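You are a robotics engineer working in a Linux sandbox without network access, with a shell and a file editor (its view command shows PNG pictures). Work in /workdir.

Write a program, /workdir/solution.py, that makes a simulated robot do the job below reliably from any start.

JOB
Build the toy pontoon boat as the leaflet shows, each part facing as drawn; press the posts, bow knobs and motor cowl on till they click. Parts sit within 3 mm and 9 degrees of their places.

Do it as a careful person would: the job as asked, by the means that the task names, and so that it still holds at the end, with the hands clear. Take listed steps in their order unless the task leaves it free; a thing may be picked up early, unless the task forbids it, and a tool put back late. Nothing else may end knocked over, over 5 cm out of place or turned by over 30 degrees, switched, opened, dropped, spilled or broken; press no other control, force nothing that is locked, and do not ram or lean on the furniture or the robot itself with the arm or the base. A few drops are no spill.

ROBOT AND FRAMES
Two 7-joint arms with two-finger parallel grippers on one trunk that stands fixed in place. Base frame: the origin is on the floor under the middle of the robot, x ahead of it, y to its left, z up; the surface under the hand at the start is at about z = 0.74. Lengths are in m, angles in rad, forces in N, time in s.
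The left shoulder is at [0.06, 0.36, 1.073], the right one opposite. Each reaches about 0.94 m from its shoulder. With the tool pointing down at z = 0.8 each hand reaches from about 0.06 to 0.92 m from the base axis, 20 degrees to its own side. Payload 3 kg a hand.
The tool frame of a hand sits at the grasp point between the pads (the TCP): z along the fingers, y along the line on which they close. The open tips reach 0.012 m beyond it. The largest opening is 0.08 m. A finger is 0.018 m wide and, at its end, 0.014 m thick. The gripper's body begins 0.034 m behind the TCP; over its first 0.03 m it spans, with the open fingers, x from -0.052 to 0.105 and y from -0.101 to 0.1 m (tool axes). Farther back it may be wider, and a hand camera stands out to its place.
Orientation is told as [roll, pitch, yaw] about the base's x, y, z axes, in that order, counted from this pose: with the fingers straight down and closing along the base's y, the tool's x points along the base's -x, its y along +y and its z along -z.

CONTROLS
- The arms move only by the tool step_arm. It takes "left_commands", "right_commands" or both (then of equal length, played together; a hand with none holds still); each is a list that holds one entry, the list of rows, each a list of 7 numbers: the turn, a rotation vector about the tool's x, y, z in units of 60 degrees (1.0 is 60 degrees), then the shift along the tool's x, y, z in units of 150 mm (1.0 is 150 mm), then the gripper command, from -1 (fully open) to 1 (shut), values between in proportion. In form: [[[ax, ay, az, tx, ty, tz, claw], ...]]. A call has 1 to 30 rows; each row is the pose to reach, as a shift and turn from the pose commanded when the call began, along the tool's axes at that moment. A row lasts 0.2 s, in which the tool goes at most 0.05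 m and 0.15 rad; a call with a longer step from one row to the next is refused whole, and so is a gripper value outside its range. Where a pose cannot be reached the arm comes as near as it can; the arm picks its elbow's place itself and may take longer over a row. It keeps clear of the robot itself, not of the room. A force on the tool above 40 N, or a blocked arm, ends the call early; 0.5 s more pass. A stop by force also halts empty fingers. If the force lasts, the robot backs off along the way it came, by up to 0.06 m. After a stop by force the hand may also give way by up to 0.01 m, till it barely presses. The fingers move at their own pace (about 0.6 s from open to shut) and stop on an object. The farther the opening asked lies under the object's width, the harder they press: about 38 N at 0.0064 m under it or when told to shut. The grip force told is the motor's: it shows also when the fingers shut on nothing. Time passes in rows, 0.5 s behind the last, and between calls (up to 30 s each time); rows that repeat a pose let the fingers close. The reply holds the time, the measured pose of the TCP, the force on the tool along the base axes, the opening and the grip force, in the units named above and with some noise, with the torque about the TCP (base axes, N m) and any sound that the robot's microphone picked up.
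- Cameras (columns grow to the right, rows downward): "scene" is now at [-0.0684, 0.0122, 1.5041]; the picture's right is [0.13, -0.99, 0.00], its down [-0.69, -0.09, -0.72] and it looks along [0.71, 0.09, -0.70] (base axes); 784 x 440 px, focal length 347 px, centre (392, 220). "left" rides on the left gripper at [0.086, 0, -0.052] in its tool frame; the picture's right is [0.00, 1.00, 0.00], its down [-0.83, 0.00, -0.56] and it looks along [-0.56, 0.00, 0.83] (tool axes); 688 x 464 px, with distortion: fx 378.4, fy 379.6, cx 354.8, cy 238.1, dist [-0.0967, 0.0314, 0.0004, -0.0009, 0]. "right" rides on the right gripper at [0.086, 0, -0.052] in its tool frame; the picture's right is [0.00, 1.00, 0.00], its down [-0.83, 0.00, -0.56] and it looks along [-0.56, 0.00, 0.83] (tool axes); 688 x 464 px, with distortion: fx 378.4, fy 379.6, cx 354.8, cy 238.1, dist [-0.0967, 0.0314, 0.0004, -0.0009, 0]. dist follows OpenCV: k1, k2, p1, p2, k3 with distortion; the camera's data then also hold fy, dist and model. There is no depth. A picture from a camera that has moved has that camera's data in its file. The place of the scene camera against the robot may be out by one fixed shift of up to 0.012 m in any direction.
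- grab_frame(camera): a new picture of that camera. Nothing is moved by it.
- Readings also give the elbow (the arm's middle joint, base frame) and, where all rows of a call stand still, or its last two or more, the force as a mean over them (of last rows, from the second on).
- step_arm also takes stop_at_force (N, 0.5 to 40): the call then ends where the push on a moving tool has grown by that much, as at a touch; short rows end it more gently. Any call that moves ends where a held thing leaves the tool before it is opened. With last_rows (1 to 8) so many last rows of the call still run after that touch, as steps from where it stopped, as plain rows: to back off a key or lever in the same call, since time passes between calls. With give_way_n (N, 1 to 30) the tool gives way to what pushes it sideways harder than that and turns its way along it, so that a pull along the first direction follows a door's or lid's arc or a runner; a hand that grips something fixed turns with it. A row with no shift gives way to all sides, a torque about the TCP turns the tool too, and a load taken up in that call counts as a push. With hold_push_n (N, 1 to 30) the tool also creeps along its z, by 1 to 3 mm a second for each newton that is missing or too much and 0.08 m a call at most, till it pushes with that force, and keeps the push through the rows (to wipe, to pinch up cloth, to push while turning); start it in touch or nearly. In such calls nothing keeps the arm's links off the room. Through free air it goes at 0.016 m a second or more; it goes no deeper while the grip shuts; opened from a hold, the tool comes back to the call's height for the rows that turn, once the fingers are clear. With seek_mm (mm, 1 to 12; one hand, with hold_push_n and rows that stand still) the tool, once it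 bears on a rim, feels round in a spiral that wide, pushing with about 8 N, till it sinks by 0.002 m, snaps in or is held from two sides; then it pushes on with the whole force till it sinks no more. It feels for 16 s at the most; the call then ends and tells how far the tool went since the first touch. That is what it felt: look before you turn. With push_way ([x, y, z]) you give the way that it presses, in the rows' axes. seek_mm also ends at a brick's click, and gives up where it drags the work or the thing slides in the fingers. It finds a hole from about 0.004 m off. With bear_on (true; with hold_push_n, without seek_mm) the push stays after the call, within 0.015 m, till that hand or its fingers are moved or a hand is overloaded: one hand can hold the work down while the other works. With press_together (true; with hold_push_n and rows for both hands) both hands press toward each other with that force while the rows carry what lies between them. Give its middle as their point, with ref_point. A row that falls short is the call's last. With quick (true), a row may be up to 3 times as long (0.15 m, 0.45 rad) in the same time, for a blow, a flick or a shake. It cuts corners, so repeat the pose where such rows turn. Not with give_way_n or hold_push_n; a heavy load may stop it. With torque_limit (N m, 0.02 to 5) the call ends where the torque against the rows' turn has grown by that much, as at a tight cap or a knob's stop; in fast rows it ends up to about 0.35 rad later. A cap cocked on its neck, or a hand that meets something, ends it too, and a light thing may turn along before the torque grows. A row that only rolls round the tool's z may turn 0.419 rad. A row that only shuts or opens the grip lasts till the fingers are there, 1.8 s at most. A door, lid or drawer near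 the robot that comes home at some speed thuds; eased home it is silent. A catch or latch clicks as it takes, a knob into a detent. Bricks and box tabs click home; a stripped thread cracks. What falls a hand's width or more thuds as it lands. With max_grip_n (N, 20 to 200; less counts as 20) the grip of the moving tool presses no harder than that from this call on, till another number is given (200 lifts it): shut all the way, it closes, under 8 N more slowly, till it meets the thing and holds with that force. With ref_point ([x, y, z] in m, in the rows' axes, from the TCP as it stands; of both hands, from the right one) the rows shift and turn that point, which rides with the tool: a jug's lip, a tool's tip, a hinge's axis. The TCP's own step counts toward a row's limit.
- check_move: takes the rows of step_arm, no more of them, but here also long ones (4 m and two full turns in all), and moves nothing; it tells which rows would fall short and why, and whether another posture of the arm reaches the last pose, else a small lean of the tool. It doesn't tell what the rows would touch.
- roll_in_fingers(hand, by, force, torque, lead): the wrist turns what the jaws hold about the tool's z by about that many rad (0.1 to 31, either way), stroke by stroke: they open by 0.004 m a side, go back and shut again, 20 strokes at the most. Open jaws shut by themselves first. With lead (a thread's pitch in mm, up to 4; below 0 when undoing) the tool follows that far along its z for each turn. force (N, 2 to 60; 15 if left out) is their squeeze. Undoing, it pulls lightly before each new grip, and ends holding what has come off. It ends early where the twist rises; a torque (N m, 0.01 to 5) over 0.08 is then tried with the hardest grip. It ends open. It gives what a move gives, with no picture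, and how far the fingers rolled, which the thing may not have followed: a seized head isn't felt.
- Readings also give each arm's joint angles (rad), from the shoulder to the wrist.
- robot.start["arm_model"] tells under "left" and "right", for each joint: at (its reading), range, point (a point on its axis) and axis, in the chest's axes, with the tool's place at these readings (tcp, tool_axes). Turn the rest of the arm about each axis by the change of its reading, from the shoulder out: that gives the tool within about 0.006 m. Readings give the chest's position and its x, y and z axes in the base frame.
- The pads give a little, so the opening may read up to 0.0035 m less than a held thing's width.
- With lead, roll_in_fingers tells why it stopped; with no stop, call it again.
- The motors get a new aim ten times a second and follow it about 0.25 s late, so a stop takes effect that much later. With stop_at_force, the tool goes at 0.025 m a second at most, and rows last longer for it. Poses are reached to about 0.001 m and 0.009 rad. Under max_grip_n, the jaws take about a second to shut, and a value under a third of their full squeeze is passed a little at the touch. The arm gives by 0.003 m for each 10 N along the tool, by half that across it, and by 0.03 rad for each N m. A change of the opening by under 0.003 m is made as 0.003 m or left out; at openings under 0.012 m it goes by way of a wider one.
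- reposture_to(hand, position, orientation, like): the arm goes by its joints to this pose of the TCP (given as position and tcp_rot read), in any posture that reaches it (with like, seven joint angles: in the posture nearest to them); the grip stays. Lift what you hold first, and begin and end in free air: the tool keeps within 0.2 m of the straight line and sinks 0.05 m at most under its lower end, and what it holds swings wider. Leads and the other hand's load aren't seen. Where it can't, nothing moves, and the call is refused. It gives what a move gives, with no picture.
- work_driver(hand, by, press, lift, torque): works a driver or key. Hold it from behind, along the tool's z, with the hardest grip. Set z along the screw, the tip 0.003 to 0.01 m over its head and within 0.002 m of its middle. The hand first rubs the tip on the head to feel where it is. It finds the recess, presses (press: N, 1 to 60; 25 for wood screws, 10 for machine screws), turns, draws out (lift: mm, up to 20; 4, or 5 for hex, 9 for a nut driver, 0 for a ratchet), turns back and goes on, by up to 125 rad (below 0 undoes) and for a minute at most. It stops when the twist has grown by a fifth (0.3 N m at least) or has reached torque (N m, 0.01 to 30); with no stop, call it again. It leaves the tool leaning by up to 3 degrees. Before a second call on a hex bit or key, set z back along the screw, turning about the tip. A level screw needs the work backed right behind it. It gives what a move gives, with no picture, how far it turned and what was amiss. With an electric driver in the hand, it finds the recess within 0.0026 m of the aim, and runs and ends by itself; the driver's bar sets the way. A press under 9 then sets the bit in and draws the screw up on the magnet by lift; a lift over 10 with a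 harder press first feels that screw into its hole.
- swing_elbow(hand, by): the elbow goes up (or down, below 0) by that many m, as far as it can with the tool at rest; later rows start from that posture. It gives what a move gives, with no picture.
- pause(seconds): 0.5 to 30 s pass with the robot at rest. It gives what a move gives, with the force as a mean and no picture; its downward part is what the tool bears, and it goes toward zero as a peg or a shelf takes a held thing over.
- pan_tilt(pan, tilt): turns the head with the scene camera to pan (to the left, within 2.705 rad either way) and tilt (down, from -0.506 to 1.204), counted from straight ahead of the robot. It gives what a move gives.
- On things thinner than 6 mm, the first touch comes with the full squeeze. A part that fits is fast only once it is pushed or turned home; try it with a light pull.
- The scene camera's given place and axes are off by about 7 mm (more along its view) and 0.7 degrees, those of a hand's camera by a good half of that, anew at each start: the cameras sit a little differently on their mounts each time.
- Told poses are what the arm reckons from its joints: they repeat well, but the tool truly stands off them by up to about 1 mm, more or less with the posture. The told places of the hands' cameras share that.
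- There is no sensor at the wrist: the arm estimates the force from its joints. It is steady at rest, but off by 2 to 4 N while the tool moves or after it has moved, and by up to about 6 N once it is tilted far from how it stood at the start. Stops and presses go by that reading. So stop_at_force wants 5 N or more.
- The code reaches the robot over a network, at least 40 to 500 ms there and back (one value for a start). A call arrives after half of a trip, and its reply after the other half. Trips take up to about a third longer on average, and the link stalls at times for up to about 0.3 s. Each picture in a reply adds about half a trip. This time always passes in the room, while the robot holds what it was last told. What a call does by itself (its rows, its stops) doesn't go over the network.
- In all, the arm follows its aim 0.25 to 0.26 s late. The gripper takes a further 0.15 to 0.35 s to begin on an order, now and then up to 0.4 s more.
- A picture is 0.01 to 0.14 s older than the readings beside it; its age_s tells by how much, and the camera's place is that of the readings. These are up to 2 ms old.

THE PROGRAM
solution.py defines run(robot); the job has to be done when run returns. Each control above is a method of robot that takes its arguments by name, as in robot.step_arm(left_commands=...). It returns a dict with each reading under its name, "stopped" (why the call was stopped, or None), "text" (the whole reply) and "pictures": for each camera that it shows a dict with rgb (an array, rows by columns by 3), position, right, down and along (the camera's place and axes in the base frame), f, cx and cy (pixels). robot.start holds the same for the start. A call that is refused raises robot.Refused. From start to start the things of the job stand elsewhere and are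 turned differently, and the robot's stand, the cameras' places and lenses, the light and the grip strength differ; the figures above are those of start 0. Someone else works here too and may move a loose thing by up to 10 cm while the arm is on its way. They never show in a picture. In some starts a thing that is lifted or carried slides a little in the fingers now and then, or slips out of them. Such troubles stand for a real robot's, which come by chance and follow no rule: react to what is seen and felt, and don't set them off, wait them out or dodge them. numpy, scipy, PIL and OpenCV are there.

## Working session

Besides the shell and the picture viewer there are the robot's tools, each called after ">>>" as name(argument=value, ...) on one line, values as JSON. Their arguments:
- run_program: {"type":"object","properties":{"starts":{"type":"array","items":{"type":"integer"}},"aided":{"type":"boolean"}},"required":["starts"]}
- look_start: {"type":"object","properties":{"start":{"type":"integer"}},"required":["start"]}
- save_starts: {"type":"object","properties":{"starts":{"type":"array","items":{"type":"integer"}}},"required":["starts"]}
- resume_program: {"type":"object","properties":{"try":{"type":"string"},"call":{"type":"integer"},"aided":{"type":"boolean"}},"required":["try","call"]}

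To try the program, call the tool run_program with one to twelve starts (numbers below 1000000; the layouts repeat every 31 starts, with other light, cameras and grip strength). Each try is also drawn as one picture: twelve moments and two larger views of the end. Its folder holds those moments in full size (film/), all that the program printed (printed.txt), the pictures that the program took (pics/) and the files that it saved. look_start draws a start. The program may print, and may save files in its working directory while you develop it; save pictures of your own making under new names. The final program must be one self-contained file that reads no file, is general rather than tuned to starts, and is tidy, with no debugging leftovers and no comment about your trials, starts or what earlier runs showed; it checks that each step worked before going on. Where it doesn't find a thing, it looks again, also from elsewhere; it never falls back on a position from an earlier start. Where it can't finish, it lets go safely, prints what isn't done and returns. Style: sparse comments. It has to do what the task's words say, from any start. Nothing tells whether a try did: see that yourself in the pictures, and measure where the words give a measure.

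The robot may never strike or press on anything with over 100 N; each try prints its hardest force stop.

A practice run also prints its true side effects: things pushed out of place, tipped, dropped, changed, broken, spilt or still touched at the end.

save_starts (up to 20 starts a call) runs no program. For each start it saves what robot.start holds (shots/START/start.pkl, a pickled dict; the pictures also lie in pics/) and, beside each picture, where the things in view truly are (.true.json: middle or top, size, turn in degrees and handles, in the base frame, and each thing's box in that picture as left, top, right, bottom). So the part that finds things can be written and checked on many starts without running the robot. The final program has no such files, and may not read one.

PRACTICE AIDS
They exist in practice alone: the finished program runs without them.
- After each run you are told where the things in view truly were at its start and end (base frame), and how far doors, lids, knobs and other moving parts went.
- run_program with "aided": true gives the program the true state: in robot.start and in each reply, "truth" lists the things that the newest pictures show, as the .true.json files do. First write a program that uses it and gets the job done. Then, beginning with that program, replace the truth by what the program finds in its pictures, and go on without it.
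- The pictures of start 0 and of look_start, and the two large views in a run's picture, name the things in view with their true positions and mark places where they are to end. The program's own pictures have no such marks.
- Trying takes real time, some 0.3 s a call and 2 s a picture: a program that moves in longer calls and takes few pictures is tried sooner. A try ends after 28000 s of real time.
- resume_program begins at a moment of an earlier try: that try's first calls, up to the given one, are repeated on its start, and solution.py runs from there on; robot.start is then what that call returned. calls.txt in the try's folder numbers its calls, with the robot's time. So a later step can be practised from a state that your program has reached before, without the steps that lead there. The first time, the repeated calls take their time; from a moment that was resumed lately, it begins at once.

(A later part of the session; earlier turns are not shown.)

```bash
cd /workdir && cat build.sh && wc -l src/*.py dev/*.py && cat src/10_geom.py src/20_models.py
```

```text
#!/bin/bash
# build.sh [extra files]  -> solution.py
cd /workdir; cat src/*.py "$@" > solution.py; python3 -m py_compile solution.py
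   127 src/10_geom.py
   178 src/20_models.py
   428 src/30_vision.py
   158 src/40_arm.py
   148 src/50_world.py
   136 src/55_plan.py
   456 src/60_job.py
    55 dev/base.py
    33 dev/col.py
    15 dev/col2.py
    48 dev/drops.py
     9 dev/edit.py
    16 dev/ex1.py
    14 dev/ex2.py
    21 dev/ex3.py
    24 dev/ex4.py
    32 dev/ex5.py
    12 dev/ex6.py
    85 dev/hooks.py
    47 dev/lib.py
    11 dev/m1.py
    18 dev/m2.py
    14 dev/m3.py
    81 dev/measure.py
    63 dev/pmodels.py
     6 dev/show.py
    17 dev/t_duel.py
     9 dev/t_fa.py
     5 dev/t_fing.py
     9 dev/t_leaf.py
    19 dev/t_plan.py
    13 dev/t_rum.py
    19 dev/t_search.py
    12 dev/t_slip.py
    26 dev/t_surv.py
    19 dev/t_tri.py
    18 dev/t_verd.py
    16 dev/t_yard.py
  2417 total
"""Builds the toy pontoon boat.

The left arm brings the hull within its reach and mounts the parts in the leaflet's order;
the right arm passes it the parts that lie too far off. All things are located by fitting
solid models to the hand cameras' pictures. Model sizes are in mm, all else in m and rad.
"""
import contextlib
import itertools
import re
from collections import namedtuple
from functools import cached_property

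import cv2
import numpy as np
from scipy.spatial import ConvexHull, KDTree
from scipy.spatial.transform import Rotation

X, Y, Z = np.eye(3)
DEG = np.pi / 180


# ---------------------------------------------------------------- poses and solids

def pose(place=(0, 0, 0), turn=(0, 0, 0)):
    T = np.eye(4)
    T[:3, :3] = cv2.Rodrigues(np.array(turn, float))[0]
    T[:3, 3] = place
    return T


def inverse(T):
    out = np.eye(4)
    out[:3, :3] = T[:3, :3].T
    out[:3, 3] = -T[:3, :3].T @ T[:3, 3]
    return out


def apply(T, points):
    return points @ T[:3, :3].T + T[:3, 3]


def shifted(T, by):
    out = T.copy()
    out[:3, 3] += by
    return out


def turned(T, turn):
    """T turned about its own origin; the turn is given along the outer axes."""
    out = T.copy()
    out[:3, :3] = pose(turn=turn)[:3, :3] @ T[:3, :3]
    return out


def turn_of(T):
    return Rotation.from_matrix(T[:3, :3]).as_rotvec()


def yaw_of(T):
    return np.arctan2(T[1, 0] - T[0, 1], T[0, 0] + T[1, 1])


def close(a, b, distance, angle):
    return np.linalg.norm(a[:3, 3] - b[:3, 3]) < distance and np.linalg.norm(turn_of(inverse(a) @ b)) < angle


def wrap(angle, period=2 * np.pi):
    return (angle + period / 2) % period - period / 2


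def unit(v):
    return v / np.maximum(np.linalg.norm(v, axis=-1, keepdims=True), 1e-12)


class Solid:
    """A convex lump of one paint."""

    def __init__(self, corners, paint):
        self.corners = np.array(corners, float) / 1000
        self.paint = paint
        hull = ConvexHull(self.corners)
        self.planes, face = np.unique(hull.equations.round(9), axis=0, return_inverse=True)
        self.facets, self.facet_face = hull.simplices, face.ravel()
        i, k = np.nonzero(self.facet_face[:, None] < self.facet_face[hull.neighbors])
        self.edges = np.column_stack([hull.simplices[i, (k + 1) % 3], hull.simplices[i, (k + 2) % 3]])
        self.sides = np.column_stack([self.facet_face[i], self.facet_face[hull.neighbors[i, k]]])
        self.low, self.high, self.volume = self.corners.min(0), self.corners.max(0), hull.volume


def box(xs, ys, zs, paint, rounding=0):
    if not rounding:
        return Solid(list(itertools.product(xs, ys, zs)), paint)
    spans = np.sort([xs, ys, zs], axis=1)
    middle, half = spans.mean(1), (spans[:, 1] - spans[:, 0]) / 2 - rounding
    arc = unit(np.array([v for v in itertools.product((0, 1), repeat=3) if any(v)], float))
    signs = np.array(list(itertools.product((-1, 1), repeat=3)))
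    return Solid((middle + signs[:, None] * (half + rounding * arc)).reshape(-1, 3), paint)


def lathe(profile, paint, at=(0, 0), axis=2, sides=24):
    """A round solid; profile lists (radius, height along the axis)."""
    angles = np.arange(sides) * 2 * np.pi / sides
    ring = [(at[0] + r * np.cos(a), at[1] + r * np.sin(a), h) for r, h in profile for a in angles]
    return Solid(np.roll(ring, axis + 1, axis=1), paint)


def cast(solids, origin, rays):
    """Per ray: distance to the first hit, index of the solid that is hit (or -1), normal there."""
    depth = np.full(len(rays), np.inf)
    which = np.full(len(rays), -1)
    normal = np.zeros_like(rays)
    per_ray = 1 / np.where(np.abs(rays) < 1e-12, 1e-12, rays)
    for index, solid in enumerate(solids):
        a, b = (solid.low - origin) * per_ray, (solid.high - origin) * per_ray
        enter = np.minimum(a, b).max(1)
        near = np.flatnonzero((enter <= np.maximum(a, b).min(1)) & (enter < depth))
        if not len(near):
            continue
        slope = rays[near] @ solid.planes[:, :3].T
        slope[slope == 0] = 1e-12
        t = -(solid.planes[:, :3] @ origin + solid.planes[:, 3]) / slope
        inward = np.where(slope < 0, t, -np.inf)
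        enter = inward.max(1)
        hit = (enter <= np.where(slope > 0, t, np.inf).min(1)) & (enter > 0) & (enter < depth[near])
        depth[near[hit]], which[near[hit]] = enter[hit], index
        normal[near[hit]] = solid.planes[inward[hit].argmax(1), :3]
    return depth, which, normal


# ---------------------------------------------------------------- the parts

LEVEL = 0.74

# Against the table's colour: log brightness of a lit top, log red/green, log blue/green.
PAINTS = {
    "table": (0, 0, 0), "white": (0.59, 0.18, 0.09), "paper": (0.6, 0.17, 0.11), "silver": (0.47, 0.15, 0.15),
    "grey": (0.15, 0.11, 0.16), "black": (-0.55, 0.1, 0.13), "hole": (-1.1, 0.1, 0), "pale": (0.29, 0.27, -0.1),
    "wood": (0.13, 0.4, -0.28), "orange": (-0.05, 0.76, -0.68), "yellow": (0.35, 0.28, -0.72),
    "red": (-0.11, 1.07, 0.09), "green": (-0.03, -0.58, -0.35), "blue": (0, -0.32, 0.47),
    "navy": (-0.15, -0.29, 0.46), "sky": (0.44, 0, 0.22)}


class Kind:
    """The model of a part. It looks the same again after a turn by `period` about its z."""

    def __init__(self, name, solids, period=2 * np.pi):
        self.name, self.solids, self.period = name, solids, period
        self.paints = np.array([list(PAINTS).index(solid.paint) for solid in solids])
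        self.corners = np.vstack([solid.corners for solid in solids])
        self.edge_ends = np.vstack([solid.corners[solid.edges] for solid in solids])
        self.edge_planes = np.vstack([solid.planes[solid.sides] for solid in solids])
        self.bounds = np.array([[self.corners.min(0), self.corners.max(0)]])
        self.middle = self.bounds[0].mean(0)
        self.radius = np.linalg.norm(self.corners - self.middle, axis=1).max()

    @cached_property
    def skin(self):
        """Points strewn over the outside, more densely on rare paints, with their normals and paints."""
        random = np.random.default_rng(0)
        facets = np.vstack([solid.corners[solid.facets] for solid in self.solids])
        normals = np.vstack([solid.planes[solid.facet_face, :3] for solid in self.solids])
        paints = np.repeat(self.paints, [len(solid.facets) for solid in self.solids])
        areas = np.linalg.norm(np.cross(facets[:, 1] - facets[:, 0], facets[:, 2] - facets[:, 0]), axis=1) / 2
        odds = areas / np.sqrt(np.bincount(paints, areas)[paints])
        picks = random.choice(len(odds), int(np.clip(areas.sum() / 0.003 ** 2, 800, 8000)), p=odds / odds.sum())
        points = np.einsum("ij,ijk->ik", random.dirichlet((1, 1, 1), len(picks)), facets[picks])
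        above = points + 0.0002 * normals[picks]
        bare = np.all([(above @ solid.planes[:, :3].T + solid.planes[:, 3]).max(1) > 0 for solid in self.solids], 0)
        return points[bare], normals[picks][bare], paints[picks][bare]

    def grounded(self, turn):
        """A turned pose, lifted so that the lowest corner is at z = 0."""
        return shifted(turn, -apply(turn, self.corners)[:, 2].min() * Z)

    def resting(self, place):
        """The pose at rest on the table that is nearest to this one."""
        if not self.period:
            place = place @ pose(turn=(np.arctan2(place[2, 1], place[2, 0]) + np.pi) * Z)
        rest = max((rest for rest, _ in self.rests), key=lambda rest: rest[2, :3] @ place[2, :3])
        rest = turned(rest, yaw_of(place @ inverse(rest)) * Z)
        return shifted(rest, (apply(place, self.middle) - apply(rest, self.middle)) * (1, 1, 0) + LEVEL * Z)

    @cached_property
    def rests(self):
        """The poses in which it lies still on a level top, each with the tilt from which it falls back there."""
        weight = np.average([(solid.low + solid.high) / 2 for solid in self.solids], 0,
                            [solid.volume for solid in self.solids])
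        found = {}
        for level in (X, Y) if self.period else (X,):
            outline = ConvexHull((self.corners - weight) @ np.array([level, Z]).T)
            for ends, (out, up, offset) in zip(outline.points[outline.simplices], outline.equations):
                foot = outline.points[outline.points @ (out, up) + offset > -0.001] @ (-up, out)
                tipping = np.arctan2(min(-foot.min(), foot.max()), -offset)
                if np.prod(ends @ (-up, out)) < 0 and tipping > 9 * DEG and (out > -0.01 or self.period > np.pi):
                    turn = pose(turn=np.arctan2(out, -up) * np.cross(Z, level))
                    found.setdefault(tuple((3 * turn[2]).round()), (self.grounded(turn), tipping))
        return list(found.values())


class Thing:
    def __init__(self, kind, place=None):
        self.kind, self.base, self.pose = kind, kind, place
        self.stand, self.lost = None, False

    @property
    def middle(self):
        return apply(self.pose, self.kind.middle)

    @property
    def upright(self):
        return self.pose[2, 2] > 0.97


class Stack(Thing):
    """Parts that sit on one another and move as one. Each piece is a kind and its pose in the stack."""

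    def __init__(self, name, pieces, place=None, period=2 * np.pi):
        super().__init__(pieces[0][0], place)
        self.name = name
        self.arrange(pieces, period)

    def arrange(self, pieces, period=2 * np.pi):
        self.pieces = pieces
        self.kind = Kind(self.name, [Solid(1000 * apply(seat, solid.corners), solid.paint)
                                     for kind, seat in pieces for solid in kind.solids], period)

    def members(self):
        return [Thing(kind, self.pose @ seat) for kind, seat in self.pieces]


def both(half):
    return -half, half


def pin(x, y, foot, top):
    return lathe([(3, foot), (3, top - 1.2), (2.2, top)], "pale", (x, y), sides=16)


def stud(x, y, foot, top):
    return box((x - 3.9, x + 3.9), (y - 3.9, y + 3.9), (foot, top), "pale")


def hole(x, y, z, radius=3.5):
    return lathe([(radius, z - 0.02), (radius, z + 0.02)], "hole", (x, y), sides=16)


def socket(x=0, square=False):
    return box(both(4.3), both(4.3), both(0.02), "hole") if square else hole(x, 0, 0)


def side_plank(side, paint):
    return [box(both(130), (-24.5 * side, 19.5 * side), (0, 8.8), "wood"),
            box(both(130), (19.5 * side, 24.5 * side), (0, 8.8), paint),
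            *[hole(x, 8 * side, 8.8) for x in BEAMS], *[pin(x, 2 * side, 8.8, 17.8) for x in (38, 78)]]


def knob(paint):
    return [lathe([(7.4, 0), (7.4, 13.5), (6.4, 15.4), (4, 17)], paint), socket()]


BEAMS = (-113, -7, 113)
HULL = Kind("hull", [
    *[lathe([(14, -143), (16, -141), (16, 122), (12, 142.4), (2, 161.7)], "silver", (y, 16), axis=0)
      for y in both(52)],
    *[box((x - 9, x + 9), both(70), (29, 38), "pale") for x in BEAMS],
    *[pin(x, y, 38, 56.2) for x in BEAMS for y in both(58)], *[pin(x, 0, 38, 47.2) for x in both(113)],
    box((-177, -107), both(12), (6.7, 12), "pale"), box((-119, -107), both(12), (12, 29), "pale"),
    stud(-163, 0, 12, 21)])
MIDDLE_PLANK = Kind("middle plank", [
    box(both(130), both(24.5), (0, 8.8), "wood"), hole(-113, 0, 8.8), hole(113, 0, 8.8),
    pin(58, 0, 8.8, 17.8), stud(-80, 0, 8.8, 17.8)])
RED_PLANK = Kind("red edged plank", side_plank(1, "red") + [pin(x, 2, 8.8, 17.8) for x in (-80, -40)])
GREEN_PLANK = Kind("green edged plank", side_plank(-1, "green") + [stud(x, 2, 8.8, 17.8) for x in (-79, -34)])
COOLER = Kind("cooler", [
    box(both(15.9), both(10.8), (0, 20.2), "orange"), box(both(16.5), both(11.5), (20.2, 25), "white", 1.5),
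    socket(square=True)], np.pi)
TABLE = Kind("toy table", [
    lathe([(11, 0), (11, 10)], "wood"), lathe([(4.5, 10), (4.5, 24)], "wood"),
    lathe([(16, 24), (16, 32.1), (15, 33.1)], "yellow"), socket()], 0)
BENCH = Kind("bench", [
    box(both(32.3), both(16.3), (0, 10.9), "navy"), box(both(33), both(17), (10.9, 17.3), "white", 2),
    box(both(33), (8, 17), (17.3, 34.3), "white", 3), socket(-20), socket(20)])
CHAIR = Kind("helm chair", [
    box(both(11.9), both(12.9), (0, 19), "navy", 0.7), box((-12, -5), both(13), (19, 42.1), "navy", 3),
    socket(square=True)])
CONSOLE = Kind("helm console", [
    box(both(11), both(16), (0, 30), "white"), box(both(11), both(16), (20, 36.1), "white", 2),
    box((6.2, 8.9), both(15.7), (36.1, 45.7), "sky"), lathe([(9, -14), (9, -11)], "black", (0, 27), axis=0),
    socket(square=True)])
OUTBOARD = Kind("outboard", [
    box(both(13), both(11), (0, 12.4), "grey"), box(both(8.8), both(5.5), (12.4, 39), "grey"),
    lathe([(15, 39), (15, 47)], "grey"), pin(0, 0, 47, 56),
    lathe([(5.5, -15.3), (5.5, -13)], "red", (0, 8), axis=0, sides=8), socket(square=True)])
COWL = Kind("motor cowl", [lathe([(15.4, 0), (15.4, 16.5), (12.8, 21.1), (8, 24)], "black"), socket()], 0)
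RED_KNOB = Kind("red bow knob", knob("red"), 0)
GREEN_KNOB = Kind("green bow knob", knob("green"), 0)
POST = Kind("post", [lathe([(6.6, 0), (6.6, 75.3)], "white"), pin(0, 0, 75.3, 84.3), socket()], 0)
CANOPY = Kind("canopy", [
    box(both(66), both(70), (0, 5.8), "blue"), *[hole(x, y, 5.8, 3.65) for x in both(53) for y in both(58)],
    Solid([(56.7 * t, side * (12 - 11 * t * t), z) for t in np.linspace(-1, 1, 11) for side in both(1)
           for z in (5.8, 20.4)], "red")], np.pi)
RACK = Kind("post rack", [box(both(85), both(20), (0, 8), "wood")], np.pi)
RACK_SEATS = [pose((x / 1000, 0, 0.008)) for x in (-69, -23, 23, 69)]
LEAFLET = Kind("leaflet", [Solid([(0.364 * up + back, y, up) for up in (0, 285) for y in both(212) for back in (0, 3)],
                                 "paper")])
```

```bash
cd /workdir && cat src/30_vision.py
```

```text
# ---------------------------------------------------------------- seeing

MOUNT = np.array([[0, -0.827, -0.5622, 0.086], [1, 0, 0, 0], [0, -0.5622, 0.827, -0.052], [0, 0, 0, 1]])
MOUNT[:3, :3] = Rotation.from_matrix(MOUNT[:3, :3]).as_matrix()
TO_TONES = np.array([[1 / 3, 1, 0], [1 / 3, -1, -1], [1 / 3, 0, 1]], np.float32)
TONES = np.array(list(PAINTS.values()), np.float32)
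COLOURS = np.exp(TONES @ np.linalg.inv(TO_TONES))
UNKNOWN = 0.4
ON_TABLE = (0.02, 0.02, 0, 0, 0, 0.3)
CLOSELY = (0.02, 0.02, 0.001, 0, 0, 0.3)
FREELY = (0.01, 0.01, 0.01, 0.3, 0.3, 0.3)


def fingers(opening, margin):
    """The outline of the two fingers, as they hide things from the hand's camera."""
    inner = 500 * opening

    def piece(side, *levels):
        return Solid([(x, side * (inner + y), z) for z, half, near, far in levels
                      for x in both(half + margin) for y in (near - margin, far + margin)], "black")
    pad, knee, root = (-9, 9, 0, 16), (-25, 11, 12, 28), (-45, 12, 12, 40)
    return Kind("fingers", [piece(side, *levels) for side in both(1)
                            for levels in (((12 + margin, 9, 0, 14), pad), (pad, knee), (knee, root))])


def likeness(tones):
    """How well each colour agrees with each paint, from 0 to 1; the paints go along the first axis."""
    light, red, blue = np.moveaxis(tones, -1, 0)
    misfits = []
    for top, a, b in TONES.tolist():
        depth = (a * a + b * b) ** 0.5
        u, v = (a / depth, b / depth) if depth else (1.0, 0.0)
        along, across = 0.035 + 0.2 * depth, 0.035 + 0.07 * depth
        glare = np.maximum(np.maximum(light - top - 0.15, top - 0.8 - light), 0) / 0.15
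        misfits.append(glare ** 2 + ((red * u + blue * v - depth) / along) ** 2 + ((red * v - blue * u) / across) ** 2)
    misfits = np.array(misfits)
    likes = np.exp((np.minimum(misfits.min(0), 9) - misfits) / 4)
    likes[list(PAINTS).index("hole")] = np.clip(-0.5 - 4 * light, 0, 1)
    return likes


class Camera:
    """What is learnt about a hand's camera: how it sits off its told place."""

    def __init__(self):
        self.error, self.calibrated, self.traces = np.eye(4), False, []

    @property
    def freedom(self):
        return ON_TABLE if self.calibrated else (0.02, 0.02, 0.005, 0.01, 0.01, 0.3)

    def calibrate(self, traces):
        """Fits the mount's error and the things' places to these traces and to the earlier ones that still hold."""
        traces = self.traces = traces + [trace for trace in self.traces if len(trace.weight) and
                                         np.median(np.abs(trace.misses())) < 20]
        things = list(dict.fromkeys(trace.thing for trace in traces))
        for thing in things:
            thing.pose = pose((*thing.pose[:2, 3], LEVEL), yaw_of(thing.pose) * Z)
        spread = np.array([0.005] * 3 + [0.01] * 3 + [0.02, 0.02, 0.3] * len(things))
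        moved = np.zeros(len(spread))
        for scale in (30, 15, 8, 4, 2, 1, 0.6, 0.6):
            normal, right = np.eye(len(spread)), moved.copy()
            for trace in traces:
                slopes, first = np.zeros((len(trace.weight), len(spread))), 6 + 3 * things.index(trace.thing)
                slopes[:, :6] = -trace.slopes(trace.view.pose)
                slopes[:, first:first + 3] = trace.slopes(pose(trace.thing.pose[:3, 3]))[:, [0, 1, 5]]
                weighted = (slopes * spread).T * trace.trust(scale)
                normal += weighted @ (slopes * spread)
                right += weighted @ trace.misses()
            step = -np.linalg.solve(normal, right)
            moved += step
            step *= spread
            self.error = self.error @ pose(step[:3], step[3:6])
            for thing, (x, y, yaw) in zip(things, step[6:].reshape(-1, 3)):
                thing.pose = turned(shifted(thing.pose, (x, y, 0)), yaw * Z)


class View:
    """An undistorted picture, with its colours taken against the table's."""

    def __init__(self, picture, camera, opening):
        self.camera = camera
        self.focal = np.array([picture["f"], picture.get("fy", picture["f"])])
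        self.centre = np.array([picture["cx"], picture["cy"]])
        self.size = np.array(picture["rgb"].shape[1::-1])
        self.told = pose(picture["position"])
        self.told[:3, :3] = Rotation.from_matrix(np.transpose([picture[k] for k in ("right", "down", "along")])).as_matrix()
        self.tool = self.told @ inverse(MOUNT)
        self.hand = Thing(fingers(opening, 1 if camera.calibrated else 7), self.tool)
        lens = np.vstack([np.column_stack([np.diag(self.focal), self.centre]), Z])
        maps = cv2.initUndistortRectifyMap(lens, np.array(picture.get("dist", [0.0] * 5)), None, lens,
                                           tuple(self.size.tolist()), cv2.CV_32FC1)
        rgb = cv2.remap(picture["rgb"].astype(np.float32), *maps, cv2.INTER_CUBIC, borderMode=cv2.BORDER_REPLICATE)
        rgb = np.maximum(rgb, 0) + 12
        logs = np.log(cv2.blur(rgb, (4, 4))[::4, ::4]).reshape(-1, 3)
        hues = (logs @ TO_TONES)[:, 1:]
        table = np.array([-0.15, -0.15])
        for spread in (0.13, 0.06, 0.04):
            alike = np.linalg.norm(hues - table, axis=1)
            alike = alike <= max(spread, np.percentile(alike, 2))
            table = np.median(hues[alike], 0)
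        self.rgb = rgb / np.exp(np.median(logs[alike], 0))
        self.tones = np.log(cv2.GaussianBlur(self.rgb, (0, 0), 0.7)) @ TO_TONES

    @property
    def pose(self):
        return self.told @ self.camera.error

    @cached_property
    def paint_maps(self):
        return np.array([cv2.GaussianBlur(layer, (0, 0), 1.2) for layer in likeness(self.tones)])

    def project(self, points):
        seen = apply(inverse(self.pose), points)
        return seen[..., :2] / np.maximum(seen[..., 2:], 0.005) * self.focal + self.centre

    def inside(self, pixels, border=4):
        return ((pixels > border) & (pixels < self.size - 1 - border)).all(-1)

    def render(self, scene, pixels):
        """Per pixel: depth, index of the thing (-1 for the table), paint, and how far its face looks up."""
        rays = np.column_stack([(pixels - self.centre) / self.focal, np.ones(len(pixels))])
        depth, up = np.full(len(rays), np.inf), np.ones(len(rays))
        owner, paint = np.full(len(rays), -1), np.zeros(len(rays), int)
        for index, thing in enumerate(scene):
            local = inverse(thing.pose) @ self.pose
            ways = rays @ local[:3, :3].T
            aside = np.linalg.norm(np.cross(unit(ways), thing.kind.middle - local[:3, 3]), axis=1)
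            near = np.flatnonzero(aside < thing.kind.radius)
            if len(near):
                reach, which, normal = cast(thing.kind.solids, local[:3, 3], ways[near])
                first = reach < depth[near]
                hit = near[first]
                depth[hit], owner[hit], paint[hit] = reach[first], index, thing.kind.paints[which[first]]
                up[hit] = normal[first] @ thing.pose[2, :3]
        return depth, owner, paint, up

    def compare(self, scene, pixels):
        """Per pixel: index of the thing, its paint, and how well the picture agrees with that."""
        _, owner, paint, _ = self.render(scene, pixels)
        columns, rows = pixels.round().astype(int).T
        return owner, paint, likeness(self.tones[rows, columns])[paint, np.arange(len(paint))]

    def unexplained(self, things):
        """The paint maps, made non-committal at the border and where these things or the hand are."""
        mask = np.zeros(self.size[::-1], np.uint8)
        for thing in [self.hand, *things]:
            for solid in thing.kind.solids:
                corners = apply(thing.pose, solid.corners)
                if apply(inverse(self.pose), corners)[:, 2].max() > 0.005:
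                    cv2.fillConvexPoly(mask, cv2.convexHull(self.project(corners).round().astype(np.int32)), 1)
        mask[[0, -1]] = mask[:, [0, -1]] = 1
        return np.where(cv2.dilate(mask, np.ones((5, 5))), np.float32(UNKNOWN), self.paint_maps)

    def surprises(self, things, ground):
        """Like `unexplained`, but what doesn't look like the thing `ground` counts also in front of it."""
        pixels = np.stack(np.meshgrid(*(np.arange(1, size, 3) for size in self.size)), -1)
        owner, _, agreement = self.compare([ground], pixels.reshape(-1, 2))
        usual = np.float32(agreement * (owner == 0)).reshape(pixels.shape[:2])
        usual = cv2.resize(cv2.dilate(usual, np.ones((3, 3))), tuple(self.size.tolist()))
        return UNKNOWN * usual + (1 - usual) * self.unexplained(things)

    def read(self, maps, paints, points):
        columns, rows = np.moveaxis(np.clip(self.project(points) + 0.5, 0, self.size - 1).astype(int), -1, 0)
        return maps[paints, rows, columns]


class Trace:
    """Points on a thing's visible edges, paired with the edges that a view shows within `reach` of them."""

    def __init__(self, view, thing, scene, reach):
        self.view, self.thing = view, thing
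        kind, eye = thing.kind, apply(inverse(thing.pose), view.pose[:3, 3])
        front = kind.edge_planes @ np.append(eye, 1) > 0
        up = kind.edge_planes[..., :3] @ thing.pose[2, :3]
        ends = kind.edge_ends[(front[:, 0] != front[:, 1]) | (front[:, 0] & (np.ptp(up, axis=1) > 0.8))]
        runs, sight = ends[:, 1] - ends[:, 0], ends.mean(1) - eye
        lengths = np.linalg.norm(np.cross(runs, sight), axis=1) / (sight ** 2).sum(1) * view.focal[0]
        total = np.cumsum(lengths)
        at = np.arange(0, total[-1], 2)
        edge = np.searchsorted(total, at, "right")
        points = ends[edge, 1] - runs[edge] * ((total[edge] - at) / lengths[edge])[:, None]
        pixels = view.project(apply(thing.pose, points))
        chosen = np.flatnonzero(view.inside(pixels, 6))
        chosen = chosen[::len(chosen) // 1500 + 1]
        points, pixels = points[chosen], pixels[chosen]
        along = unit(view.project(apply(thing.pose, points + 1e-4 * unit(runs[edge[chosen]]))) - pixels)
        across = along[:, ::-1] * (1, -1)

        probes = np.vstack([pixels, pixels + 1.5 * across, pixels - 1.5 * across])
        depth, owner, paint, up = (a.reshape(3, -1) for a in view.render([view.hand, thing, *scene], probes))
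        colours = COLOURS[paint]
        distinct = np.linalg.norm(colours[1] - colours[2], axis=1)
        distance = apply(inverse(view.pose) @ thing.pose, points)[:, 2]
        shown = (depth[0] > distance - 0.0004) & (owner != 0).all(0) & (distinct + 0.3 * abs(up[1] - up[2]) > 0.15)
        self.points, self.across, self.seen = points[shown], across[shown], pixels[shown]
        self.weight, self.plain, self.reach = np.zeros(shown.sum()), np.clip(distinct[shown] / 0.5, 0.3, 1), 2
        if shown.any():
            self.reach = max(2, round(reach * view.focal[0] / np.median(distance[shown])))
            self.match(along[shown], colours[1, shown], colours[2, shown])

    def match(self, along, ahead, behind):
        """Looks across each edge for the change between two colours, either of which may lie in shade."""
        offsets = np.arange(-self.reach - 1.5, self.reach + 1.6, 0.5)
        line = self.seen[:, None] + offsets[:, None] * self.across[:, None]
        profile = sum(cv2.remap(self.view.rgb, (line + k * along[:, None]).astype(np.float32), None,
                                cv2.INTER_LINEAR, borderMode=cv2.BORDER_REPLICATE) for k in (-0.7, 0, 0.7)) / 3
        contrasts = unit(np.array([ahead - 0.75 * behind, 0.75 * ahead - behind]))
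        rise, offsets = np.einsum("nsc,knc->kns", profile[:, 4:] - profile[:, :-4], contrasts).max(0), offsets[3:-3]
        before, here, after = rise[:, :-2], rise[:, 1:-1], rise[:, 2:]
        merit = np.where((here >= before) & (here > after), here * np.exp(-0.5 * (offsets / self.reach) ** 2), 0)
        best = np.arange(len(merit)), merit.argmax(1)
        nudge = 0.25 * (before - after)[best] / np.minimum((before - 2 * here + after)[best], -1e-6)
        self.seen = self.seen + (offsets[best[1]] + np.clip(nudge, -0.5, 0.5))[:, None] * self.across
        least = np.maximum(0.04, 0.07 * np.linalg.norm(ahead - behind, axis=1))
        self.weight = np.where(merit[best] > least, np.minimum(merit[best] / 0.22, self.plain ** 0.5) ** 2, 0)

    def pixels(self):
        return self.view.project(apply(self.thing.pose, self.points))

    def misses(self):
        return ((self.pixels() - self.seen) * self.across).sum(1)

    def hits(self):
        return (self.weight > 0) / (1 + (self.misses() / (0.6 * self.reach)) ** 4)

    def slopes(self, frame):
        """How the misses change as the thing shifts and turns along the axes of `frame`."""
        seen = apply(inverse(self.view.pose) @ self.thing.pose, self.points)
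        pull = self.across * self.view.focal / seen[:, 2:]
        pull = np.column_stack([pull, -(pull * seen[:, :2]).sum(1) / seen[:, 2]])
        to_frame = inverse(frame) @ self.view.pose
        pull = pull @ to_frame[:3, :3].T
        return np.hstack([pull, np.cross(apply(to_frame, seen), pull)])

    def trust(self, scale):
        return self.weight / (1 + (self.misses() / scale) ** 2)


def fit(views, thing, scene, freedom=ON_TABLE, reaches=(0.004, 0.002, 0.001), frame=None):
    """Moves a thing till its edges lie on those in the views.

    `freedom` tells how far it may be expected to shift and turn along the axes of `frame`.
    """
    frame = pose(thing.middle) if frame is None else frame
    freedom, moved, start = np.array(freedom), np.zeros(6), thing.pose
    if not thing.kind.period and abs(start[:3, 2] @ frame[:3, 2]) > 0.7:
        freedom[5] = 0
    for reach in reaches:
        traces = [Trace(view, thing, scene, reach) for view in views]
        slopes = np.vstack([trace.slopes(frame) for trace in traces]) * freedom
        for _ in range(4):
            trust = np.concatenate([trace.trust(trace.reach / 4) for trace in traces])
            weighted = slopes.T * trust / max(1, trust.sum() / 60)
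            misses = np.concatenate([trace.misses() for trace in traces])
            moved -= np.linalg.solve(weighted @ slopes + np.eye(6), weighted @ misses + moved)
            thing.pose = frame @ pose(*np.split(moved * freedom, 2)) @ inverse(frame) @ start


class Verdict:
    """How much of a thing a view should show, and how well its colours, edges and surroundings agree."""

    def __init__(self, view, thing, scene):
        points, normals, _ = (a[:1500] for a in thing.kind.skin)
        points = apply(thing.pose, points)
        facing = (unit(view.pose[:3, 3] - points) * (normals @ thing.pose[:3, :3].T)).sum(1)
        pixels, facing = view.project(points[facing > 0]), facing[facing > 0]
        inside = view.inside(pixels)
        owner, paint, agreement = view.compare([thing, view.hand, *scene], pixels[inside])
        area = facing[inside] * (owner == 0)
        self.shown = area.sum() / facing.sum()
        self.enough = self.shown > min(0.4, 0.015 / thing.kind.radius)
        self.colour = self.worst_paint = self.edges = self.fringe = 0
        if self.shown > 0.03:
            self.colour = agreement @ area / area.sum()
            self.worst_paint = ((np.bincount(paint, agreement * area) + 2) / (np.bincount(paint, area) + 2)).min()
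            trace = Trace(view, thing, scene, 0.001)
            self.edges = trace.hits() @ trace.plain / (trace.plain.sum() + 3)
            beside = np.vstack([trace.seen + side * trace.across for side in both(3.5)])[::3]
            owner, _, agreement = view.compare([thing, view.hand, *scene], beside[view.inside(beside)])
            outside = (owner < 0) | (owner > 1)
            self.fringe = (agreement[outside].sum() + 1) / (outside.sum() + 1)
        self.score = self.colour + self.edges + self.fringe / 2
        self.fits = self.enough and self.edges > 0.55 and self.colour + self.edges > 1.25
        self.good = self.enough and self.edges > 0.5 and self.fringe > 0.4 and self.score > 1.75
        self.sure = self.good and self.worst_paint > 0.35


def evidence(view, thing, rival, scene):
    """How much better a view agrees with a thing than with its rival, in the edges and colours where they differ."""
    traces, total = [Trace(view, each, scene, 0.0007) for each in (thing, rival)], 0
    for sign, (own, other) in ((1, traces), (-1, traces[::-1])):
        alone = KDTree(other.pixels()).query(own.pixels())[0] > 3
        total += sign * (2 * own.hits() * np.sqrt(own.weight * own.plain) - own.plain)[alone].sum()
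    corners = np.clip(view.project(apply(thing.pose, thing.kind.corners)), 5, view.size - 6)
    step = max(2, np.ptp(corners, axis=0).max() / 100)
    pixels = np.stack(np.meshgrid(*map(np.arange, corners.min(0), corners.max(0) + 1, (step, step))), -1).reshape(-1, 2)
    own, other = (view.compare([each, view.hand, *scene], pixels)[2] for each in (thing, rival))
    return total + (own - other).sum() * step / 8


def sketch(kind, rest):
    """Sample points of a kind at rest, with a fringe of bare table around its foot."""
    points, normals, paints = kind.skin
    points, normals = apply(rest, points), normals @ rest[:3, :3].T
    visible = np.flatnonzero(normals[:, 2] > -0.5)[:200]
    foot = points[points[:, 2] < points[:, 2].min() + 0.015, :2]
    ring = foot[ConvexHull(foot).vertices]
    runs = np.roll(ring, -1, 0) - ring
    total = np.cumsum(np.linalg.norm(runs, axis=1))
    at = (np.arange(60) * 0.618 % 1) * total[-1]
    side = np.searchsorted(total, at)
    outward = unit(runs[side, ::-1] * (1, -1))
    fringe = ring[side] + runs[side] - unit(runs[side]) * (total[side] - at)[:, None] + 0.005 * outward
    order = np.argsort(np.concatenate([np.linspace(0, 1, len(visible)), np.linspace(0, 1, 60)]))
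    return (np.vstack([points[visible], np.column_stack([fringe, np.full(60, points[:, 2].min())])])[order],
            np.vstack([normals[visible], np.column_stack([outward, np.full(60, 0.3)])])[order],
            np.concatenate([paints[visible], np.zeros(60, int)])[order])


def grid(near, within, step):
    span = np.arange(-within, within + step / 2, step)
    return np.array(np.meshgrid(span + near[0], span + near[1], 0)).reshape(3, -1).T


def rank(view, maps, samples, places, yaws):
    """The places and yaws at which sample points agree best with the paint maps, with their scores."""
    points, normals, paints = samples
    turns = Rotation.from_rotvec(yaws[:, None] * Z).as_matrix().transpose(0, 2, 1)
    sights = unit(view.pose[:3, 3] - places - points.mean(0) * Z)
    place, yaw = (a.ravel() for a in np.indices((len(places), len(yaws))))
    for count, keep in ((16, 20000), (60, 1500), (len(points), 400)):
        spots, faces, scores = points[:count] @ turns, normals[:count] @ turns, np.zeros(len(place))
        for part in np.array_split(np.arange(len(place)), len(place) * count // 500000 + 1):
            facing = np.maximum((faces[yaw[part]] * sights[place[part], None]).sum(2), 0)
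            agreement = view.read(maps, paints[:count], places[place[part], None] + spots[yaw[part]])
            scores[part] = (agreement * facing).sum(1) / (facing.sum(1) + 0.02 * count)
        best = np.argsort(-scores)[:keep]
        place, yaw, scores = place[best], yaw[best], scores[best]
    return list(zip(places[place], yaws[yaw], scores))


def guesses(view, maps, kind, rest, near, within):
    """A few poses, turned about z and shifted from `rest`, that agree with the paint maps."""
    rest = shifted(rest, -apply(rest, kind.middle) * (1, 1, 0))
    points, normals, paints = samples = sketch(kind, rest)
    step = np.clip(kind.radius / 8, 0.002, 0.005)
    places = grid(near, within, step)
    crown = Z * points[np.argmin(np.linalg.norm(points[:, :2], axis=1) + (normals[:, 2] < 0.3) + (paints == 0)), 2]
    places = places[view.read(maps, np.unique(kind.paints)[:, None], places + crown).max(0) > 0.6]
    period = kind.period if rest[2, 2] > 0.99 else 2 * np.pi
    yaws = np.linspace(0, period, max(1, int(period * kind.radius / step / 1.5)), endpoint=False)
    found, ranked = [], rank(view, maps, samples, places, yaws)
    for at, yaw, score in ranked:
        if score > max(0.5, 0.85 * ranked[0][2]) and len(found) < 4 and all(
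                np.linalg.norm(at - other) > kind.radius / 3 or abs(wrap(yaw - turn, period or 1)) > 0.5
                for other, turn in found):
            found.append((at, yaw))
    return [pose(at, yaw * Z) @ rest for at, yaw in found]


def free_guesses(views, maps, thing, within):
    """A few poses in any attitude, around the thing's last one, that agree with the paint maps of all views."""
    kind, random = thing.kind, np.random.default_rng(0)
    points, normals, paints = (a[:160] for a in kind.skin)
    points = points - kind.middle

    def scores(places, turns, count):
        spots, faces = (a[:count] @ turns.as_matrix().transpose(0, 2, 1) for a in (points, normals))
        places[:, 2] = np.maximum(places[:, 2], LEVEL - spots[..., 2].min(1))
        return sum((np.maximum((faces * unit(view.pose[:3, 3] - places)[:, None]).sum(2), 0) *
                    (view.read(layers, paints[:count], spots + places[:, None]) - 0.5)).sum(1)
                   for view, layers in zip(views, maps))
    places = np.vstack([grid(thing.middle, within, 0.005) + (LEVEL + z) * Z for z in np.arange(0.005, 0.14, 0.005)])
    odds = np.exp(5 * sum(view.read(layers, np.unique(paints[:40])[:, None], places).max(0)
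                          for view, layers in zip(views, maps)))
    places = places[random.choice(len(places), 20000, p=odds / odds.sum())]
    turns = Rotation.from_rotvec(random.normal(size=places.shape) * random.choice((0.15, 0.5, 3, 3), (len(places), 1)))
    turns = turns * Rotation.from_matrix(thing.pose[:3, :3])
    best = np.argsort(-scores(places, turns, 50))[:120]
    for stride in np.geomspace(kind.radius / 4, 0.001, 12):
        steps = random.normal(size=(2, len(best), 20, 3)) * stride * np.linspace(0, 1, 20)[:, None]
        parents = np.repeat(best, 20)
        places = places[parents] + steps[0].reshape(-1, 3)
        turns = Rotation.from_rotvec(steps[1].reshape(-1, 3) * 2 / kind.radius) * turns[parents]
        merits = scores(places, turns, len(points))
        best = merits.reshape(-1, 20).argmax(1) + 20 * np.arange(len(best))
    found = []
    for index in best[np.argsort(-merits[best])]:
        place = pose(places[index], turns[index].as_rotvec()) @ pose(-kind.middle)
        if len(found) < 10 and not any(close(place, other, kind.radius / 3, 0.5) for other in found):
            found.append(place)
    return found


def best_of(views, kind, places, scene, freedom=None, margin=0):
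    """Fits a kind from each of the places, and turned round from the best, which only a clear margin beats."""
    def fitted(place):
        thing = Thing(kind, place)
        fit(views, thing, scene, freedom or views[0].camera.freedom, (0.005, 0.003, 0.001))
        return thing

    def merit(thing):
        return sum(verdict.score + verdict.sure for verdict in (Verdict(view, thing, scene) for view in views))
    best, *rivals = sorted(map(fitted, places), key=merit, reverse=True)
    angles = (np.pi, np.pi / 2, -np.pi / 2)[:1 if kind.radius > 0.035 else 3]
    turns = [angle * Z for angle in angles if abs(angle) < kind.period and (best.upright or freedom)]
    turns += [angle * axis for angle in angles for axis in (X, Y) if freedom]
    rivals = rivals[:4] + [fitted(best.pose @ pose(kind.middle, turn) @ pose(-kind.middle)) for turn in turns]
    for rival in rivals:
        if np.linalg.norm(rival.middle - best.middle) < kind.radius and \
                sum(evidence(view, best, rival, scene) for view in views) < -margin:
            best = rival
    return best


def search_leaflet(view):
    """The leaflet's pose, told by its lower part and the bare table before and beside it, or None."""
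    count = np.arange(240)
    up, across, role = 0.08 * (count * 0.618 % 1) ** 2 + 0.004, 0.41 * (count * 0.755 % 1 - 0.5), count % 4
    points = np.column_stack([0.364 * up, np.where(role == 1, 0.221 * np.sign(across), across), LEVEL + up])
    points[role == 3] = points[role == 3] * Y + (-0.008, 0, LEVEL)
    samples = points, np.tile((-0.8, 0, 0.6), (240, 1)), np.where(role % 2, 0, LEAFLET.paints[0])
    places = grid((0.95, 0.05), 0.36, 0.008)
    at, yaw, score = rank(view, view.unexplained([]), samples, places, np.arange(-40, 41, 2) * DEG)[0]
    return pose(at + LEVEL * Z, yaw * Z) if score > 0.75 else None
```

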